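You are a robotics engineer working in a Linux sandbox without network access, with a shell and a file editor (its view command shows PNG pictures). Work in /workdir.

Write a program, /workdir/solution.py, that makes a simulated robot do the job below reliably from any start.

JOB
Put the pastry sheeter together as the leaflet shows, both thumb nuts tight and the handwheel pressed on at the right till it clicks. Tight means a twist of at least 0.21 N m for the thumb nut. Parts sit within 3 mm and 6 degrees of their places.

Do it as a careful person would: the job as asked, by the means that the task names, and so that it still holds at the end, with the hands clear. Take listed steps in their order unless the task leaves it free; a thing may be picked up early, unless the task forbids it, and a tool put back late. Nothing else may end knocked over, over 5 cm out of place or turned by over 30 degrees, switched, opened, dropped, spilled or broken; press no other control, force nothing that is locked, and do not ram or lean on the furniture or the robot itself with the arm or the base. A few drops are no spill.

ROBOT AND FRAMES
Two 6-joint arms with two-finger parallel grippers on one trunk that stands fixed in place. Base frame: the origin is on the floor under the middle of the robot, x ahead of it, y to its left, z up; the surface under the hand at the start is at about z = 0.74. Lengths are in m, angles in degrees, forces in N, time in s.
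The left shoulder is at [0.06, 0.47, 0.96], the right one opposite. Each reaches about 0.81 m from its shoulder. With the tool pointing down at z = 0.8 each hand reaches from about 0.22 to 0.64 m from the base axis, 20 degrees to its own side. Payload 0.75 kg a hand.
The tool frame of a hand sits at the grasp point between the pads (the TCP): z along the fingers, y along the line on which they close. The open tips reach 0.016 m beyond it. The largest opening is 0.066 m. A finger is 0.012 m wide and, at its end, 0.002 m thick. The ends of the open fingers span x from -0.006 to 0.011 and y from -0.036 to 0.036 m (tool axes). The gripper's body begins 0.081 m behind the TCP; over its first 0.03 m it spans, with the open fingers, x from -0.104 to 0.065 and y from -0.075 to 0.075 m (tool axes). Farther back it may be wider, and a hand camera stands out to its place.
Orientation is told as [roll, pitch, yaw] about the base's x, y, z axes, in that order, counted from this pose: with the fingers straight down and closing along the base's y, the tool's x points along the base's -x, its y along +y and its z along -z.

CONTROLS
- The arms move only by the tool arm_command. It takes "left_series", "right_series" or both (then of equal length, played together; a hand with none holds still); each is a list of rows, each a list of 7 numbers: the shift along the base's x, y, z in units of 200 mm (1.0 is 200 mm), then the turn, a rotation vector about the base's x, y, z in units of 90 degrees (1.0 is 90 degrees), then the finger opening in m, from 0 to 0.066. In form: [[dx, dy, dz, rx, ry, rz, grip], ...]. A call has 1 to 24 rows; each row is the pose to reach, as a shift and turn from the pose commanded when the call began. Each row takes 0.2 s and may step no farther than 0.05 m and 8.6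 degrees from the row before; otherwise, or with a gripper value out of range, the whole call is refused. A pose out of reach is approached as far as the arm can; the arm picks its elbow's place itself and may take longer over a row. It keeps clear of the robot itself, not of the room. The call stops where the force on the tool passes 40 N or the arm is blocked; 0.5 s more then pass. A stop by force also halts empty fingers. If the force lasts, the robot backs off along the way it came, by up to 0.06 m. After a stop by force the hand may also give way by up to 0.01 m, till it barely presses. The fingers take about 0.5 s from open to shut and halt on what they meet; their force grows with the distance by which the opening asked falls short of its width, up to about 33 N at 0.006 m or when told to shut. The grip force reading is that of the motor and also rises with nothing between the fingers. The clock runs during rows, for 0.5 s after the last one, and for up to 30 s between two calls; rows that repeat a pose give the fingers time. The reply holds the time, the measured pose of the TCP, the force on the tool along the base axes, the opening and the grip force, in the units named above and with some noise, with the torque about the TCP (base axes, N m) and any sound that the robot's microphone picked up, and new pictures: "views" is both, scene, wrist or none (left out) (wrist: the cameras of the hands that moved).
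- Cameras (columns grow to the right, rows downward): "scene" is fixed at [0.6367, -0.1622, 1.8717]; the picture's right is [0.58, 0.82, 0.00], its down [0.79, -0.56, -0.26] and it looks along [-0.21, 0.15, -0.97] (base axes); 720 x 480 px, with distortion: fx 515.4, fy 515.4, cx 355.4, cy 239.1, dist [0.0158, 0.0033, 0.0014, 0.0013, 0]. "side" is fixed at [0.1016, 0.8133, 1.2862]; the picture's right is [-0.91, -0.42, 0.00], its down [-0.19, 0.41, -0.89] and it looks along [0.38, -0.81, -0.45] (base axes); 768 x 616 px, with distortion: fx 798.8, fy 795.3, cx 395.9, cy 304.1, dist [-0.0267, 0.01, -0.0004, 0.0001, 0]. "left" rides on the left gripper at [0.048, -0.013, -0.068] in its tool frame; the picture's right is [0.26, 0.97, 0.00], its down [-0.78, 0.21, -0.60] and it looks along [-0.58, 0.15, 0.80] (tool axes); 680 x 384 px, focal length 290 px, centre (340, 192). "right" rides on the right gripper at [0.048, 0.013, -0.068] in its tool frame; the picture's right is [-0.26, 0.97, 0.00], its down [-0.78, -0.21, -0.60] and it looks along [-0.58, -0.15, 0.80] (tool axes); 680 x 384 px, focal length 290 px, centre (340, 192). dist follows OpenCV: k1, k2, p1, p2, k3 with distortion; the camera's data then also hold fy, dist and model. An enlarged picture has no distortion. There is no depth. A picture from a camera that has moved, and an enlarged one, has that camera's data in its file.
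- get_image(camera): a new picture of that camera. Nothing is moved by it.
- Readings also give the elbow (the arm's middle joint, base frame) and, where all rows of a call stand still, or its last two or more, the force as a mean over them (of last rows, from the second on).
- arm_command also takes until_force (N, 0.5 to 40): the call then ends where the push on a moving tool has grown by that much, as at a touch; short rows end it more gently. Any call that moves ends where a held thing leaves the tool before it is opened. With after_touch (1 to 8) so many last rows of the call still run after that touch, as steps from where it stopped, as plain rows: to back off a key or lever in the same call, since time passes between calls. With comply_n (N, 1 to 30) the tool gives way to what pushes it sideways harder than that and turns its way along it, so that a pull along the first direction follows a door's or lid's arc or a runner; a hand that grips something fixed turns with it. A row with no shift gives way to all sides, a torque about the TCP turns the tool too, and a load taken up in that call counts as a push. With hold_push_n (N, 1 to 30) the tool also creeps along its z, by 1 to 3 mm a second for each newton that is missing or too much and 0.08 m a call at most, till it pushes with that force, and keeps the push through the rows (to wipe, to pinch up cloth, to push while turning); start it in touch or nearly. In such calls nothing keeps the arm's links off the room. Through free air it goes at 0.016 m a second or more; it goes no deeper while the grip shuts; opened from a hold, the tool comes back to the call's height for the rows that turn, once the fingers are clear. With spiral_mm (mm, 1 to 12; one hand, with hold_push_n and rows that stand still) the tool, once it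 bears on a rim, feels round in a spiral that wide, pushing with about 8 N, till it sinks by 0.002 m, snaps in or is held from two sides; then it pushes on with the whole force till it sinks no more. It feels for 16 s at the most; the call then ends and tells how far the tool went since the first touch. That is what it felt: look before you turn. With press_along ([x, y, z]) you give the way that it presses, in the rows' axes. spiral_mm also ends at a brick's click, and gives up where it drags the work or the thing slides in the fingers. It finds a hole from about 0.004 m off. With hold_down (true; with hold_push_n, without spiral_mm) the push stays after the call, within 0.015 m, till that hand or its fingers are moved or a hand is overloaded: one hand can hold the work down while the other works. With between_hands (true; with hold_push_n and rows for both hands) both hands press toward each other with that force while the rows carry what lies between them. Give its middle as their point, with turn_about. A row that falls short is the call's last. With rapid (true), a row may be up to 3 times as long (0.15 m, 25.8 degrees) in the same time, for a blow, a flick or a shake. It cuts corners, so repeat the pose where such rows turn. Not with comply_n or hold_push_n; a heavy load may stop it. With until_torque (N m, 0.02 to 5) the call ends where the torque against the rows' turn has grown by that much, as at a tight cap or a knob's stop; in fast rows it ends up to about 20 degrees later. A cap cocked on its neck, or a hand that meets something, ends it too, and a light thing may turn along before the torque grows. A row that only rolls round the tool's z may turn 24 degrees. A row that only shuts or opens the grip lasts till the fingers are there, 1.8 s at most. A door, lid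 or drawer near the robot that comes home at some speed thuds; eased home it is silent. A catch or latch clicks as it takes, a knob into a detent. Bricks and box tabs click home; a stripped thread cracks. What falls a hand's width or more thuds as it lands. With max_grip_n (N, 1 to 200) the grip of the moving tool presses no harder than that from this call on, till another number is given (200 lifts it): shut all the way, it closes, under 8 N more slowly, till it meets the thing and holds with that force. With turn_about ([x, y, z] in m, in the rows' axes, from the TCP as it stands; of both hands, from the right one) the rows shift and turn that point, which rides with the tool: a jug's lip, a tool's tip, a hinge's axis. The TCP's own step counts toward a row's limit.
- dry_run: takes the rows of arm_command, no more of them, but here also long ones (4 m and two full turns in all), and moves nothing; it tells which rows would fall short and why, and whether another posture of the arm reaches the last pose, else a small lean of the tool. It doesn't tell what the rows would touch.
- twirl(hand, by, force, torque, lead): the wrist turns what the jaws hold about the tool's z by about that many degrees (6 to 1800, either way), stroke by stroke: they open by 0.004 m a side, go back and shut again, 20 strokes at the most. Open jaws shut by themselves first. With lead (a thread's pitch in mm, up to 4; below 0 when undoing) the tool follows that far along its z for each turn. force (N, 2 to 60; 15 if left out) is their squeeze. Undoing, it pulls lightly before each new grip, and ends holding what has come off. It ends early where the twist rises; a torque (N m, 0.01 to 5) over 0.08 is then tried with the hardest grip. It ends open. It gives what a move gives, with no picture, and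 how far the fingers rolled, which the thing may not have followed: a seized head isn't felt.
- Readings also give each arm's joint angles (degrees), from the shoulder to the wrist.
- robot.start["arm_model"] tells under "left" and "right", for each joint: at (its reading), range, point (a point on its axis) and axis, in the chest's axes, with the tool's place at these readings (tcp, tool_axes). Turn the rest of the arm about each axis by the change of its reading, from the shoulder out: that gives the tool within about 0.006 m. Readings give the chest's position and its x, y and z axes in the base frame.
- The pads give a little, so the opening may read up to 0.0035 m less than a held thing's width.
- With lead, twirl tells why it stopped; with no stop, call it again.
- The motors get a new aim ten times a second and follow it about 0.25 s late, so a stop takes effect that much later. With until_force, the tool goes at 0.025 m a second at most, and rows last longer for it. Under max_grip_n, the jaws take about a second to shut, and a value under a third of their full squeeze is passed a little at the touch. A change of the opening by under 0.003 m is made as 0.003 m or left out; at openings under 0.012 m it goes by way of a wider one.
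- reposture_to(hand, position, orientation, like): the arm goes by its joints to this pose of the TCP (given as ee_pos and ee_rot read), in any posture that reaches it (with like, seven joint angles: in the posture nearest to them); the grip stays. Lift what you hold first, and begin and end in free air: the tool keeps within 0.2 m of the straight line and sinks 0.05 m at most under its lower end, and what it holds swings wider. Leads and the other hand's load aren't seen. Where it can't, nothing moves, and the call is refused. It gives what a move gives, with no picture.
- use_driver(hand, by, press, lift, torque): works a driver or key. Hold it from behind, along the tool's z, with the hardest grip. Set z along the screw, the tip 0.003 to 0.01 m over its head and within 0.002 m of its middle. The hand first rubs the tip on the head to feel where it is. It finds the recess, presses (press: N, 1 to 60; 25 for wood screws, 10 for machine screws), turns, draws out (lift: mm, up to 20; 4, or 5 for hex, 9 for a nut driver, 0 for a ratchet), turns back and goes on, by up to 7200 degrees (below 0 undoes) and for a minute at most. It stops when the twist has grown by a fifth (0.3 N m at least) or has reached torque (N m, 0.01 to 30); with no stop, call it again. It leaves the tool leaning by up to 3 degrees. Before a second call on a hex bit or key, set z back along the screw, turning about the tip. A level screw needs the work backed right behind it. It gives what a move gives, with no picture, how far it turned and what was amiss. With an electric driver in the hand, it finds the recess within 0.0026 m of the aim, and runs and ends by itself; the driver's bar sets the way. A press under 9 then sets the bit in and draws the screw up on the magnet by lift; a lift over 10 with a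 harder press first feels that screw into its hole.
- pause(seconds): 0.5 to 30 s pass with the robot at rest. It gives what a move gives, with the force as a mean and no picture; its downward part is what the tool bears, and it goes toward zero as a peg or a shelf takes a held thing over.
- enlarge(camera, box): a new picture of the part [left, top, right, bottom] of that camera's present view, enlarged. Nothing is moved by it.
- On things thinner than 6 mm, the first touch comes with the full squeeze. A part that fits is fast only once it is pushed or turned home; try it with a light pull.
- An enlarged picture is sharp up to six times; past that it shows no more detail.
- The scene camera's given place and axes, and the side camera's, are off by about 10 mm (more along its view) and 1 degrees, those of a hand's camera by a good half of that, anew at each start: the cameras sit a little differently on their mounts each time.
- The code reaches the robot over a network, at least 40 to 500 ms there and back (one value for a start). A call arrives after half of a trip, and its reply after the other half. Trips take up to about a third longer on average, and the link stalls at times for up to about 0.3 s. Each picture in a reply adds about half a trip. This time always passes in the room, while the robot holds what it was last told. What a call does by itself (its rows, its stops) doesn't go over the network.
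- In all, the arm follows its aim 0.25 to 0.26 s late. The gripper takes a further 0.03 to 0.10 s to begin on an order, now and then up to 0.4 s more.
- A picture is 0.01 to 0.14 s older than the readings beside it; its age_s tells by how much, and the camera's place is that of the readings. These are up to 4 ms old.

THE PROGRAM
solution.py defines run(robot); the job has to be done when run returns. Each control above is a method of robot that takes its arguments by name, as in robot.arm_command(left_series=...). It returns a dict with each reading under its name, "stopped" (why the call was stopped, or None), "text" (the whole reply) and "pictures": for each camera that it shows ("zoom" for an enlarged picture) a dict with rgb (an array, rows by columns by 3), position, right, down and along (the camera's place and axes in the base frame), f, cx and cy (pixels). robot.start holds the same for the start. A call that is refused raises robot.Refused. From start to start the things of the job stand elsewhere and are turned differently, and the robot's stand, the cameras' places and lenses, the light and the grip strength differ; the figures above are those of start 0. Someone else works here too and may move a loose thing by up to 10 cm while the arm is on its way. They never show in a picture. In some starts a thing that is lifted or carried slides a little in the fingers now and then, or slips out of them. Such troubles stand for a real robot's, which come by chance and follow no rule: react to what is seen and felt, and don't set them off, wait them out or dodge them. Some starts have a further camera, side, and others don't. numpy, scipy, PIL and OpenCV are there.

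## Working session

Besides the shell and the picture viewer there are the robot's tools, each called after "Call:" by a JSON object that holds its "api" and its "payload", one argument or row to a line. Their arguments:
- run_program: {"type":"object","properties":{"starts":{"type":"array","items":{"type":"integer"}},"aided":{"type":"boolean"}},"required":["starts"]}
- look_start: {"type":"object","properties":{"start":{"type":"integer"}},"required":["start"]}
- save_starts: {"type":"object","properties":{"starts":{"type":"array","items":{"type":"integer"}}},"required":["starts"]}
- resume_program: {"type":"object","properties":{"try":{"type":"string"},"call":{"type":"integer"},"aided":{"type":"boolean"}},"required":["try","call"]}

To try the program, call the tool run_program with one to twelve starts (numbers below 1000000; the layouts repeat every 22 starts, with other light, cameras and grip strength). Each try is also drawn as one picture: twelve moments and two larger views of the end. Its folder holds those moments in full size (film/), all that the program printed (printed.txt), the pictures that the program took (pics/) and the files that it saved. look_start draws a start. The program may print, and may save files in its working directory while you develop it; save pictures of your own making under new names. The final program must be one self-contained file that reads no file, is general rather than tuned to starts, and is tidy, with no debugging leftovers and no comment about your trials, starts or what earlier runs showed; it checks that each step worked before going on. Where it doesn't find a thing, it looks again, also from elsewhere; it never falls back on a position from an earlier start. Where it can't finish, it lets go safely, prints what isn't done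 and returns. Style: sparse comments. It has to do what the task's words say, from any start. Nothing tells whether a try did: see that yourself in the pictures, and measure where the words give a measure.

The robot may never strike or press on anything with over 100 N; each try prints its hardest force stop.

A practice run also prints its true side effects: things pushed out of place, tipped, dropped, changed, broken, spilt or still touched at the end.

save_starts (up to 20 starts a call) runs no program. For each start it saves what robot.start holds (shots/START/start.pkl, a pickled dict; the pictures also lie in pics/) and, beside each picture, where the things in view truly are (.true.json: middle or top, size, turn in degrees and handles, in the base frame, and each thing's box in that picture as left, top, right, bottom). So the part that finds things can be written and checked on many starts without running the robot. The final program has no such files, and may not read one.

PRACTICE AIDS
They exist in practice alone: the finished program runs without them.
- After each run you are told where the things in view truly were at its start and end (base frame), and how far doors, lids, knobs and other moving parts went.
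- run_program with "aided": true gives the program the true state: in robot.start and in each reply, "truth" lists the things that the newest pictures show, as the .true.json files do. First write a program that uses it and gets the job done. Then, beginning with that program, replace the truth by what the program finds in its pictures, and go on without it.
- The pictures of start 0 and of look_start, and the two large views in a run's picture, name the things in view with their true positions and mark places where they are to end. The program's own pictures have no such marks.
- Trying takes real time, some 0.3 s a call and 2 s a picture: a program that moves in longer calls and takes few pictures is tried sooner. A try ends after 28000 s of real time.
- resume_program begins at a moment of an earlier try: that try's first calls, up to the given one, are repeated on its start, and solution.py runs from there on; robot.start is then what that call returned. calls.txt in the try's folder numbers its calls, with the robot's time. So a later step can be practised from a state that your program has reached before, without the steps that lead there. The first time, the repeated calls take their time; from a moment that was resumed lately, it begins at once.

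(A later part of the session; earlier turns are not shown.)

```bash
cd /workdir && cat src/70_find.py && sed -n 60,245p src/20_vision.py
```

```text
# ---------------------------------------------------------------- finding things

MAT_TOP = 0.755


def plan_view(shot, view, xs, ys, z):
    """The picture as a map of the level z, with rows along xs, and which of its cells are in view."""
    grid = np.stack(np.broadcast_arrays(xs[:, None], ys[None], z), -1)
    C = apply(inv(shot.T), grid)
    uv = view.project(C).astype(np.float32)
    return cv2.remap(view.rgb, uv, None, cv2.INTER_LINEAR).astype(np.float32), view.contains(uv) & (C[..., 2] > 0)


def find_mat(shot):
    """The world's pose in the frame of shot, whose z is the base's, from the blue of the mat."""
    cell = 5 * MM
    xs, ys = np.arange(-0.1, 1.1, cell), np.arange(-0.9, 0.9, cell)
    image, seen = plan_view(shot, shot.views[0], xs, ys, MAT_TOP)
    bright = image.min(2)
    white = np.median(image[seen & (bright >= np.percentile(bright[seen], 80))], axis=0)
    r, g, b = ((image + 8) / white).transpose(2, 0, 1)
    blue = (b > 1.3 * r) & (b > 1.08 * g) & (b > 0.25)
    votes = (seen * (blue - 0.6 * (~blue & (b > 0.55)) - 0.1 * ~blue)).astype(np.float32)
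    size = tuple(round((high - low) * MM / cell) | 1 for low, high in (MAT_Y, MAT_X))
    best = 0, None
    for angle in np.arange(-60, 61):
        M = cv2.getRotationMatrix2D((len(ys) / 2, len(xs) / 2), angle, 1)
        level = cv2.warpAffine(votes, M, votes.shape[::-1], flags=cv2.WARP_INVERSE_MAP | cv2.INTER_LINEAR)
        _, share, _, (j, i) = cv2.minMaxLoc(cv2.blur(level, size, borderType=cv2.BORDER_CONSTANT))
        if share > best[0]:
            y, x = M @ [j, i, 1] * cell + [ys[0], xs[0]]
            best = share, pose([x, y, MAT_TOP], turn(Z * angle * DEG)) @ at(-np.mean(MAT_X), 0, 0)
    return best[1] if best[0] > 0.1 else None


def locate_scene(shot, others=()):
    """Settles a fixed camera whose pose is off by a little, mostly by a turn about itself."""
    prior = hinged(shot.T, np.zeros(3), stiffness([6 * MM, 6 * MM, 12 * MM], 1.0 * DEG, shot.T[:3, :3]))
    return search(shot, [shot], [FRAME, MAT], others, prior, 5 * MM, 1500)


def beyond_mat(point):
    """How far a point lies outside the mat, and the way out over that edge."""
    gaps = np.r_[MAT_X[0] * MM - point[0], point[0] - MAT_X[1] * MM, MAT_Y[0] * MM - point[1], point[1] - MAT_Y[1] * MM]
    return gaps.max(), (-X, X, -Y, Y)[gaps.argmax()]


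def settle(kind, T):
    """How a part that is level with the mat at T may come to lie: on it, off it or over its edge."""
    centre, corners = apply(T, kind.shape.centre), apply(T, kind.shape.vertices)
    gap, out = beyond_mat(centre)
    feet = (corners[corners[:, 2] < 1.5 * MM] - centre) @ out + gap
    poses = [T] if gap < 7 * MM else []
    if gap > -5 * MM and feet.min() < 0 and feet.max() > 17 * MM:
        tip = np.cross(Z, out) * np.arcsin(-BENCH / feet.max())
        poses.append(moved(T, np.r_[0, 0, 0, tip], (centre - gap * out) * [1, 1, 0]))
    if gap > -3 * MM and feet.min() > -14 * MM or not poses:
        poses.append(moved(T, BENCH * Z))
    return poses


def resting(part, shift, angle, rise=1.0 * MM):
    """What is known of the pose of a part that lies somewhere about here."""
    level = np.abs(part.T[2, :3]).max() > np.cos(3 * DEG) or part.kind.holder is not None
    rise, lean = (rise, 1.0 * DEG) if level else (4 * MM, 8 * DEG)
    return stiffness([shift, shift, rise], [lean, lean, angle])


def gripped(T, tool, scale):
    """What is known of the pose T of a part between the fingers; scale widens the ways it can slip."""
    shift, angle = np.array([2.5, 0.7 / scale, 2.5]) * MM * min(scale, 4), np.array([2, 5 * scale, 2]) * DEG
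    return hinged(T, apply(tool, 0.01 * Z), stiffness(shift, angle, tool[:3, :3]))


def colours(rgb, white):
    """Which pixels could belong to the mat, and which to parts of each colour."""
    r, g, b = np.moveaxis((rgb.astype(np.float32) + 6) / (white + 6), -1, 0)
    warmth, value = np.log(r / b), np.maximum(np.maximum(r, g), b)
    green = g > 1.12 * np.maximum(r, b)
    mat = (warmth < -0.24) & ~green
    grey = ~mat & ~green & (warmth < 0.25)
    return {'mat': mat, 'green': green, 'warm': ~mat & ~green & ~grey, 'steel': grey,
            'black': grey & (value < 0.6), 'glare': grey & (value > 0.7)}


def whiteness(shot):
    """The colour of the bench and the sheeter's pale frame in this shot."""
    image, seen = plan_view(shot, shot.views[0], np.arange(-0.22, 0.3, 0.005), np.arange(-0.6, 0.6, 0.005), BENCH)
    pixels = image[seen]
    if len(pixels) < 50:
        return np.full(3, 200.0)
    grey = pixels[np.ptp(pixels, axis=1) < 0.22 * pixels.max(1) + 1]
    if len(grey) < 50:
        return np.full(3, 200.0)
    return np.maximum(np.median(grey[grey.min(1) >= np.percentile(grey.min(1), 70)], axis=0), 110)


def silhouette(size, project, bodies):
    mask = np.zeros(size, np.uint8)
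    for body in bodies:
        for corners in body.shape.corners:
            uv = np.clip(project(apply(body.T, corners)), -3000, 3000)
            cv2.fillConvexPoly(mask, cv2.convexHull(np.round(uv).astype(np.int32)), 1)
    return mask


def tint(shot, part, others):
    """The share of the part's outline in the shot that has its colour, less that of a rim around it."""
    back = inv(shot.T)
    centre = apply(back, part.centre)
    view = max(shot.views, key=lambda v: v.f * v.contains(v.project(centre)))
    step = max(int(0.5 * MM * view.f / max(centre[2], 0.02)), 1)
    rgb = cv2.blur(view.rgb, (3, 3))[::step, ::step]

    def mask(bodies):
        return silhouette(rgb.shape[:2], lambda P: view.project(apply(back, P)) / step, bodies)

    front = [b for b in list(others) + shot.covers() if b is not part and norm(b.centre - part.centre) < 0.3
             and apply(back, apply(b.T, b.shape.vertices))[:, 2].min() > 0]
    own, free = mask([part]), mask(front) == 0
    width = 2 * max(int(3 * MM * view.f / max(centre[2], 0.02) / step), 2) + 1
    rim = cv2.dilate(own, np.ones((width, width), np.uint8)) > cv2.dilate(own, np.ones((3, 3), np.uint8))
    inside, around = rgb[(own > 0) & free], rgb[rim & free]
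    if min(len(inside), len(around)) < 10:
        return 0.7
    classes = colours(inside, whiteness(shot))
    like = classes[part.kind.colour]
    if part.kind.colour == 'warm' and beyond_mat(part.centre)[0] < 0:
        like = like | classes['glare']
    if part.kind.colour == 'black':
        like = classes['steel'] & ~classes['glare']
    shaded = inside.max(1) < 0.6 * np.percentile(around.max(1), 75)
    share = min((like | shaded).mean(), 3 * like.mean() + (part.kind.colour in ('black', 'steel')))
    if part.kind.colour != 'steel' and like.any():
        usual = np.median(inside[like], axis=0) + 8
        ratio = np.log((around + 8.0) / usual)
        share -= ((np.abs(ratio.mean(1)) < 0.3) & (np.ptp(ratio, axis=1) < 0.14)).mean()
    return np.clip(1.2 * share, 0, 1)


def guesses(shot, kind, place, radius, count):
    """The count poses for each way of lying, within radius of place, that best match the edges."""
    back, eye = inv(shot.T), shot.T[:3, 3]
    centre = apply(back, place)
    view = max(shot.views, key=lambda v: v.f * v.contains(v.project(centre)))
    one = Shot(shot.T, [view], shot.riders)
    grain = max(1.0 * MM if kind.small else 1.8 * MM, radius / 50)
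    k = int(np.clip(np.round(np.log2(grain * view.f / max(centre[2], 0.02))), 0, 4))
    span = int(np.clip(radius * view.f / max(centre[2], 0.02) / 2 ** k, 2, 70))
    maps = np.pad(view.closeness(k), ((0, 0), (span, span), (span, span)), constant_values=0.15)
    windows = np.lib.stride_tricks.sliding_window_view(maps, (2 * span + 1,) * 2, (1, 2))
    chosen = []
    for rest in kind.rests:
        found = []
        for heading in kind.headings(rest, 24 if kind.small else 72):
            T = settle(kind, pose(place * [1, 1, 0]) @ heading)[0]
            P, t = one.visible(view, Body(kind.shape, T), (), 2 ** k * (2.5 if kind.small else 4))
            if len(P) < 12:
                continue
            uv = view.project(apply(back, P))
            tangent = view.project(apply(back, P + 1e-4 * t)) - uv
            b = np.round(np.arctan2(-tangent[:, 0], tangent[:, 1]) * 8 / np.pi).astype(int) % 8
            u, v = (uv / 2 ** k + 1.5).astype(int).T
            _, top, _, peak = cv2.minMaxLoc(windows[b, v, u].mean(0))
            middle = apply(T, kind.shape.centre)
            ray = shot.T[:3, :3] @ view.rays(view.project(apply(back, middle)) + (np.array(peak) - span) * 2 ** k)
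            found.append(((top - 0.2) * len(P) ** 0.3, heading, ray / min(ray[2], -0.05)))
        taken = []
        for rate, heading, ray in sorted(found, key=lambda f: -f[0]):
            if len(taken) < count and all(kind.likeness(heading, other)[1] > 17 * DEG for other in taken):
                taken.append(heading)
                height = apply(heading, kind.shape.centre)[2] - eye[2]
                for T in settle(kind, pose((eye + ray * height) * [1, 1, 0]) @ heading):
                    chosen.append((rate, moved(T, ray * [1, 1, 0] * (apply(T, kind.shape.centre)[2] - eye[2] - height))))
    return [T for rate, T in chosen if rate > 0.55 * max(c[0] for c in chosen)]


def appraise(shot, part, located, others, trust=0.0):
    """The merit of a fitted part, from 0 to 1, and its rank among rival explanations.

    The colour of a part that is expected there counts at least trust."""
    merit = 0 if clashes(part, others) else located.score * max(tint(shot, part, others), trust)
    usual = 1 if part.T[2, 2] > 0.8 or part.kind.holder is not None else 0.95 if part.kind.small else 0.75
    floating = beyond_mat(part.centre)[0] > 2.5 * MM and apply(part.T, part.shape.vertices)[:, 2].min() > -6 * MM
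    return merit, merit * located.count ** 0.15 * usual * (0.88 if floating else 1)


def identify(shot, kind, place, radius, others, trust=0.0):
    """The best explanation of the shot by a part of this kind near place: rank, merit and part."""
    best = 0, 0, None
    for T in guesses(shot, kind, place, radius, 3 if kind.small else 2):
        part = Part(kind, T)
        near = [b for b in others if norm(b.centre - part.centre) < b.shape.radius + 0.2]
        prior = resting(part, 2 * MM, (6 if kind.small else 2.5) * DEG)
        merit, rank = appraise(shot, part, search(part, [shot], [part], near, prior, 0.8 * MM, 600, 1, 4), near, trust)
        if rank > best[0]:
            best = rank, merit, part
    return best


def clashes(part, others):
    points = apply(part.T, part.kind.skin[::3])
    return any((other.distance(points) < -1 * MM).mean() > 0.04 for other in others
               if other is not part and other is not HOLDERS
               and norm(other.centre - part.centre) < other.shape.radius + part.shape.radius)


def patches(shot, kind, known):
    """Places where the shot shows the kind's colour and nothing known, the likeliest first."""
    cell, level = 2 * MM, 8 * MM
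    xs, ys = np.arange(-0.24, 0.28, cell), np.arange(-0.68, 0.68, cell)
    image, seen = plan_view(shot, shot.views[0], xs, ys, level)
    eye = shot.T[:3, 3]

    def project(P):
        P = eye + (P - eye) * (level - eye[2]) / np.minimum(P[:, 2:] - eye[2], -0.01)
        return (P[:, 1::-1] - [ys[0], xs[0]]) / cell

    hidden = cv2.dilate(silhouette(seen.shape, project, known + shot.covers()), np.ones((3, 3), np.uint8))
    hidden[np.ix_(xs > 0.19, (ys > -0.3) & (ys < 0.22))] = 1
    on_mat = cv2.erode(silhouette(seen.shape, project, [MAT]), np.ones((7, 7), np.uint8)) > 0
    classes = colours(image, whiteness(shot))
    like = {'steel': classes['steel'] & on_mat, 'warm': classes['warm'] | classes['glare'] & on_mat}
    like = (like.get(kind.colour, classes[kind.colour]) & seen & (hidden == 0)).astype(np.float32)
    if kind.small:
        response = cv2.blur(like, (11, 11)) - 1.3 * cv2.blur(like, (35, 35))
    else:
        response = cv2.GaussianBlur(like, (0, 0), 11) - 0.3 * cv2.blur(like, (101, 101))
    response[xs < -0.228] = 0
    while True:
        _, top, _, (j, i) = cv2.minMaxLoc(response)
        if top < 0.15:
            return
        yield np.array([xs[i], ys[j], level]), top
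        cv2.circle(response, (j, i), 12 if kind.small else 28, 0, -1)


    def edges_near(self, uv, normal, reach):
        """The strongest edges across each point: offsets in pixels and weights from 0 to 1."""
        k = int(np.clip(np.ceil(np.log2(max(np.median(reach), 1) / 9)), 0, 4))
        scale = 2.0 ** k
        half = int(np.clip(np.ceil(reach.max() / scale), 3, 16)) + 2
        out = np.arange(-half, half + 1)
        tangent = normal[:, ::-1] * [-1, 1]
        at = (uv[:, None, None] / scale + out[None, :, None, None] * normal[:, None, None]
              + np.array([-2.6, -1.3, 0, 1.3, 2.6])[None, None, :, None] * tangent[:, None, None])
        patch = cv2.remap(self.level(k), at.reshape(len(uv), -1, 2).astype(np.float32), None,
                          cv2.INTER_LINEAR, borderMode=cv2.BORDER_REPLICATE).reshape(len(uv), -1, 5, 3)
        middle = patch.mean(2)
        cross = ((middle[:, 2:] - middle[:, :-2]) ** 2).sum(2) / 4
        lengthwise = ((patch[:, 1:-1, 3:].sum(2) - patch[:, 1:-1, :2].sum(2)) ** 2).sum(2) / 61
        s = np.sqrt(cross)
        a, b, c = s[:, :-2], s[:, 1:-1], s[:, 2:]
        power = np.maximum(cross - 4 * lengthwise - 1.0, 0)[:, 1:-1]
        place = (out[2:-2] + 0.5 * (a - c) / np.minimum(a - 2 * b + c, -1e-6)) * scale
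        weight = np.where((b > a) & (b >= c) & (np.abs(place) <= reach[:, None] + scale),
                          power / (power + 9) * (1 + 0.25 * np.log1p(power / 100)) / 1.5, 0)
        best = np.argsort(-weight, 1)[:, :4]
        return np.take_along_axis(np.clip(place, -1e3, 1e3), best, 1), np.take_along_axis(weight, best, 1)


class Shot:
    """Pictures taken from one camera pose T, with whatever rides along with the camera."""

    def __init__(self, T, views=(), riders=()):
        self.T, self.views, self.riders = T, list(views), list(riders)

    def covers(self):
        return [Body(b.shape, self.T @ b.T, b.name, b.margin) for b in self.riders]

    def visible(self, view, body, others, gap=6.0):
        """Points on the body's edges that this view shows, about gap pixels apart."""
        eye, back = self.T[:3, 3], inv(self.T)
        local = apply(inv(body.T), eye)
        near = max(norm(local - body.shape.centre) - 0.6 * body.shape.radius, 0.06)
        P, t, probe = body.shape.outline(local, body.shape.spacing * view.f / near / gap)
        C = apply(back @ body.T, P)
        uv = view.project(C)
        keep = (C[:, 2] > 0.02) & view.contains(uv)
        for other in self.views:
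            if other.f > 1.4 * view.f:
                keep &= ~other.contains(other.project(C), 12)
        t = t @ body.T[:3, :3].T
        P = apply(body.T, P)
        keep &= np.abs((unit(P - eye) * t).sum(1)) < 0.97
        P, t, probe = P[keep], t[keep], probe[keep]
        keep = ~body.shape.hides(local, probe, -0.06 * MM)
        P, t = P[keep], t[keep]
        for other in list(others) + self.covers():
            if other is not body and len(P):
                keep = ~other.hides(eye, P)
                P, t = P[keep], t[keep]
        return P, t


class Matches:
    """Model points of one view and body with the image edges found beside them."""

    def __init__(self, shot, view, body, P, t, reach):
        self.shot, self.view, self.body = shot, view, body
        self.local = apply(inv(body.T), P)
        back = inv(shot.T)
        C = apply(back, P)
        self.uv = view.project(C)
        tangent = unit(view.project(apply(back, P + 1e-4 * t)) - self.uv)
        self.normal = tangent[:, ::-1] * [1, -1]
        self.pixel = C[:, 2] / view.f
        self.reach = np.maximum(max(reach, 3 * body.shape.rough) / self.pixel, 2.5)
        self.found, self.weight = view.edges_near(self.uv, self.normal, self.reach)

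    def residuals(self):
        """World points, offsets to the found edges, and pixels per metre of point motion."""
        P = apply(self.body.T, self.local)
        C = apply(inv(self.shot.T), P)
        shift = ((self.view.project(C) - self.uv) * self.normal).sum(1)
        g = np.column_stack([self.normal, -(self.normal * C[:, :2]).sum(1) / C[:, 2]])
        return P, self.found - shift[:, None], g @ self.shot.T[:3, :3].T * (self.view.f / C[:, 2:])

    def support(self):
        _, r, _ = self.residuals()
        spread = np.hypot(0.9, self.body.shape.rough / self.pixel)[:, None]
        return (np.minimum(self.weight * 1.7, 1) * np.exp(-0.5 * (r / spread) ** 2)).max(1)


def match(shots, bodies, others, reach, gap=6.0):
    found = []
    for shot in shots:
        for view in shot.views:
            for body in bodies:
                P, t = shot.visible(view, body, others, gap)
                if len(P):
                    found.append(Matches(shot, view, body, P, t, reach))
    return found


class Fit:
    """Quality of a pose: the share of edge points confirmed, their number and the pose's information."""

    def __init__(self, T, matches, information):
        support = np.concatenate([m.support() for m in matches] + [np.zeros(0)])
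        self.T, self.count, self.information = T, len(support), information
        self.score, self.evidence = support.sum() / (len(support) + 10), (support - 0.4).sum()


def fit(free, shots, bodies, others, reach, prior, centre=None, gap=6.0):
    """Moves free, a shot or a body, until the bodies' edges lie on those in the pictures.

    reach is how far off they may be at first; prior ties the pose to centre."""
    centre = free.T.copy() if centre is None else centre
    sign = -1 if isinstance(free, Shot) else 1
    reaches = [reach]
    while reaches[-1] > 0.7 * MM:
        reaches.append(max(reaches[-1] / 2.2, 0.6 * MM))
    matches, H = [], prior
    for reach in reaches:
        matches = match(shots, bodies, others, reach, gap if reach < 2 * MM else 1.6 * gap)
        for tight in (0.55, 0.45, 0.35, 0.3, 0.25):
            H, b = prior.copy(), prior @ offset(centre, free.T)
            for m in matches:
                P, r, g = m.residuals()
                spread = np.maximum(m.reach * tight, 0.8)[:, None]
                w = m.weight * np.exp(-0.5 * (r / spread) ** 2)
                w /= w.sum(1, keepdims=True) + 0.12
                w /= 2 + (0.25 * MM / m.pixel[:, None]) ** 2 + 0.3 * spread ** 2
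                J = sign * np.hstack([g, np.cross(P - free.T[:3, 3], g)])
                H += J.T @ (J * w.sum(1)[:, None])
                b += J.T @ (w * r).sum(1)
            free.T = moved(free.T, 1.2 * np.linalg.solve(H, b))
    return Fit(free.T.copy(), matches, H)


def scatter(information, count):
    """Pose steps spread over what the information allows, the first of them zero."""
    steps = np.random.default_rng(1).normal(size=(count, 6))
    steps[0] = 0
    return steps @ np.linalg.cholesky(np.linalg.inv(information)).T


def search(free, shots, bodies, others, prior, grain, count=2500, finals=4, gap=6.0):
    """Like fit, but first tries many poses that prior allows; grain is their finest detail."""
    centre, steps = free.T.copy(), scatter(prior, count)
    sign = -1 if isinstance(free, Shot) else 1
    seen = []
    for shot in shots:
        for view in shot.views:
            parts = [shot.visible(view, body, others, 1.3 * gap) for body in bodies]
            P, t = (np.vstack([p[i] for p in parts]) for i in (0, 1))
            if len(P) > 8:
                some = np.linspace(0, len(P) - 1, min(len(P), 220)).astype(int)
                seen.append((view, inv(shot.T), P[some], t[some], len(P)))

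    def rate(steps, grain):
        R = Rotation.from_rotvec(sign * steps[:, 3:]).as_matrix()
        total = np.zeros(len(steps))
        for view, back, P, t, weight in seen:
            M = back[:3, :3] @ R
            C = (P - centre[:3, 3]) @ M.transpose(0, 2, 1) \
                + apply(back, centre[:3, 3] + sign * steps[:, :3])[:, None]
            uv = view.project(C)
            k = int(np.clip(np.round(np.log2(grain * view.f / max(np.median(C[0, :, 2]), 0.02) / 2)), 0, 3))
            total += weight * view.agreement(uv, view.project(C[0] + 1e-4 * t @ M[0].T) - uv[0], k)
        return total / max(sum(s[-1] for s in seen), 1) - 0.002 * ((steps @ prior) * steps).sum(1)

    seeds = steps[np.argsort(-rate(steps, 2 * grain))[:3 * finals + 2]]
    for shrink in (0.35, 0.15):
        near = seeds[:, None] + steps[None, :count // 12] * shrink
        rates = rate(near.reshape(-1, 6), grain).reshape(len(seeds), -1)
        seeds = near[np.arange(len(seeds)), rates.argmax(1)]
    fits = []
    for step in [steps[0], *seeds[np.argsort(-rates.max(1))[:finals]]]:
        free.T = moved(centre, step)
        fits.append(fit(free, shots, bodies, others, 1.5 * grain, prior, centre, gap))
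    best = max(fits, key=lambda f: f.score if sign < 0 else f.evidence - offset(f.T, centre) @ prior @ offset(f.T, centre))
    free.T = best.T.copy()
    return best


def camera_pose(picture):
    axes = np.column_stack([picture[k] for k in ('right', 'down', 'along')])
    u, _, vt = np.linalg.svd(axes)
    return pose(picture['position'], u @ vt)
```

```bash
cd /workdir; cat dev/harness.py dev/x_go.py dev/x_res.py; cat dev/t_plan.py; cat src/05_dbg.py
```

```text
import traceback
class Rec:
    def __init__(self, robot):
        self.__dict__.update(r=robot, start=robot.start, Refused=robot.Refused, calls=0, last=robot.start)
    def __getattr__(self, name):
        f = getattr(self.r, name)
        def call(**k):
            self.calls += 1
            out = f(**k)
            if 'time' in out and 'left_ee_pos' in out: self.last = out
            if 'heard' in out.get('text', '') or out.get('stopped'):
                log('   !', name, out.get('stopped'), [l for l in out.get('text', '').split('\n') if 'heard' in l])
            return out
        return call
def harness(body):
    def run(robot):
        cv2.setNumThreads(1)
        robot = Rec(robot); DEV.update(on=True, robot=robot)
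        try: body(robot)
        except Exception:
            log(traceback.format_exc()); print(traceback.format_exc()[-500:])
        import resource; log('END cpu', round(time.process_time()), 'rss', resource.getrusage(0).ru_maxrss>>10)
    return run
ARM_STATE = ('q', 'aim', 'grip', 'sag', 'band', 'unsure', 'fix', 'width', 'opening')
def slim(start):
    s = {k: v for k, v in start.items() if k != 'pictures'}
    s['pictures'] = {n: {k: v for k, v in p.items() if k != 'rgb'} for n, p in start['pictures'].items()}
    return s
def save_state(job):
    r = DEV['robot']
    d = dict(start=slim(r.start), scene=job.scene, calls=r.calls, done=[s.done for s in job.seats],
             parts=[(p.name, p.T, job.seats.index(p.seat) if p.seat else None) for p in job.parts],
             arms=[dict({k: getattr(a, k) for k in ARM_STATE}, adrift=a.adrift, base0=a.model.base0, x=a.model.x, cov=a.model.covariance,
                        sightings=a.model.sightings, load=a.load and (a.load.name, a.load.T)) for a in job.arms])
    pickle.dump(d, open(f'ck_{r.calls}.pkl', 'wb')); log('checkpoint', r.calls)
def restore(robot, run, call):
    import glob
    d = pickle.load(open(sorted(glob.glob(f'/workdir/runs/{run}*/ck_{call}.pkl'), key=len)[0], 'rb'))
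    robot.start, robot.calls = d['start'], d['calls']
    for side in ('left', 'right'): robot.start['pictures'][side]['rgb'] = np.zeros((384, 680, 3), np.uint8)
    robot.start['pictures']['scene']['rgb'] = np.zeros((480, 720, 3), np.uint8)
    job = Job(robot); job.scene = d['scene']; job.arms = []
    for name, T, seat in d['parts']:
        p = Part(job.kinds[name], T); p.seat = None if seat is None else job.seats[seat]; job.parts.append(p)
    for i, s in enumerate(job.seats): s.done = d['done'][i] if 'done' in d else any(p.seat is s for p in job.parts)
    for side, s in zip(('left', 'right'), d['arms']):
        a = Arm(robot, side, s['base0']); job.arms.append(a)
        for k in ARM_STATE: setattr(a, k, s[k])
        a.model._use(s['x']); a.model.covariance, a.model.sightings = s['cov'], s['sightings']
        a.adrift = s.get('adrift', False); job.trunk = Body(TRUNK, a.model.base, 'trunk')
        a.load = s['load'] and Part(job.kinds[s['load'][0]], s['load'][1])
    return job
PATIENCE = 4
run = harness(run)
PATIENCE = 4
@harness
def run(robot):
    job = restore(robot, RUN, CALL)
    try:
        for i in WHICH:
            if not job.seats[i].done: job.fill(job.seats[i])
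    except Halt: checkpoint(job); return
    except Trouble as t: print('Giving up', t)
    job.stand_back()
from core import *
K=kinds()
class Stub:
    def __init__(s,st): s.start=st
def world(s):
    st=start(s); tr=truth(s); W=true_world(tr); w=Workplace.__new__(Workplace)
    w.kinds=K; w.seats=make_seats(K); w.parts=[]; w.trunk=Body(TRUNK,inv(W),'trunk'); w.arms=[Arm(Stub(st),side,inv(W)) for side in('left','right')]
    for t in tr:
        k=K[t['name']]; c=apply(inv(W),t['centre']); yaw=(t['yaw']-90)*DEG-turn_vector(W[:3,:3])[2]
        if k.holder is not None: T=k.holder
        else:
            h=t['foot_top_z'][1]-t['foot_top_z'][0]; r=0
            if t['tilt']>150: r=2
            elif t['tilt']>40: r=1 if (h<0.023 or 'nut' in k.name) else 2
            T=pose(c*[1,1,0],turn(Z*yaw))@k.rests[r]
            T=min(settle(k,T),key=lambda T:abs(apply(T,k.shape.centre)[2]-c[2]))
        w.parts.append(Part(k,T))
    return w
if __name__=='__main__':
  for s in map(int,sys.argv[1:]):
    w=world(s); out=[]; t0=time.time()
    for seat in w.seats:
        loose=[p for p in w.parts if p.kind is seat.kind and not p.seat]; part=max(loose,key=lambda p:p.centre[1]); txt=''
        try:
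            for i in range(4):
                m=plan(w,part,seat); part.T=m.end.T
                if i==0: c=m.cost
                txt+=m.arm.side[0].upper()
                if m.end.seat: break
            txt+=f'{c:.0f}/{np.degrees(np.arccos(-(m.end.T@m.grasp.T)[2,2])):.0f}'
            if 'pan' in seat.label or 'table' in seat.label: txt+=f'w{m.grasp.width/MM:.0f}k{np.degrees(np.arccos(min(m.end.T[2,2],1))):.0f}'
            if 'nut' in seat.label: a,t=widest_stroke(w,part,seat); txt+=f's{len(t)}'
            if 'wheel' in seat.label: a,T=pressing_pose(w,part); txt+=f'r{m.end.release/MM:.0f}p{a.side[0]}{np.degrees(np.arccos(T[1,2])):.0f}'
        except Trouble as e: txt+='FAIL'
        part.T=seat.T; part.seat=seat; out.append(txt)
    print(s,' '.join(out),f'{time.time()-t0:.0f}s',flush=True)
import pickle, time, os #DBG
np.set_printoptions(suppress=True, precision=2, linewidth=170) #DBG
UNITS = np.repeat([MM, DEG], 3) #DBG
DEV = {'on': False, 'n': 0, 't0': time.time(), 'robot': None} #DBG
def log(*a): #DBG
    if DEV['on']: #DBG
        with open('log.txt', 'a') as f: print(f"[{time.time()-DEV['t0']:4.0f} c{getattr(DEV['robot'],'calls',0)} k{DEV['n']}]", *a, file=f) #DBG
    elif DEV.get('echo'): print(*a) #DBG
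def keep(tag, shot, bodies, others=()): #DBG
    if not DEV['on']: return #DBG
    os.makedirs('keep', exist_ok=True); DEV['n'] += 1 #DBG
    def pack(b): return (b.kind.name if hasattr(b, 'kind') else b.name, b.T.copy(), b.margin, b.shape.corners if b.name in ('fingers', 'load', 'palm', 'forearm') else None) #DBG
    views = [(cv2.imencode('.jpg', v.rgb[..., ::-1], [1, 97, cv2.IMWRITE_JPEG_SAMPLING_FACTOR, cv2.IMWRITE_JPEG_SAMPLING_FACTOR_444])[1], v.f, v.c) for v in shot.views] #DBG
    pickle.dump(dict(tag=tag, T=shot.T.copy(), views=views, riders=[pack(b) for b in shot.riders], bodies=[pack(b) for b in bodies], others=[pack(b) for b in others]), open(f"keep/{DEV['n']:03d}.pkl", 'wb')) #DBG
def tell(T): return f"p={(T[:3,3]/MM).round(1)} r={(turn_vector(T[:3,:3])/DEG).round(1)}" #DBG
def checkpoint(job): #DBG
    if DEV['on']: save_state(job) #DBG
def moves(arm, before, path, aims, ways, free): #DBG
    if not DEV['on']: return #DBG
    with open('moves.pkl', 'ab') as f: pickle.dump(dict(call=DEV['robot'].calls, side=arm.side, before=before, path=path, aims=aims, ways=ways, free=free, q=arm.q, sag=arm.sag.copy(), band=arm.band.copy(), load=arm.load and arm.load.name, force=arm.reply[arm.side + '_contact_force'], miss=offset(arm.model.tool(arm.q), arm.model.tool(path[-1]))), f) #DBG
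STOP_AT = () #DBG
class Halt(Exception): pass #DBG
def torques(arm): #DBG
    if not DEV['on'] or arm.reply['stopped']: return #DBG
    w = np.r_[arm.reply[arm.side + '_contact_force'], arm.reply[arm.side + '_moment']] #DBG
    load, arm.load = arm.load, None; own = arm.play(arm.q)[0] - arm.sag; arm.load = load #DBG
    with open('torques.pkl', 'ab') as f: pickle.dump(dict(call=DEV['robot'].calls, side=arm.side, aim=arm.aim, q=arm.q, own=own, tau=arm.chain.jacobian(arm.q)[1].T @ w, w=w, load=load and load.name), f) #DBG
```

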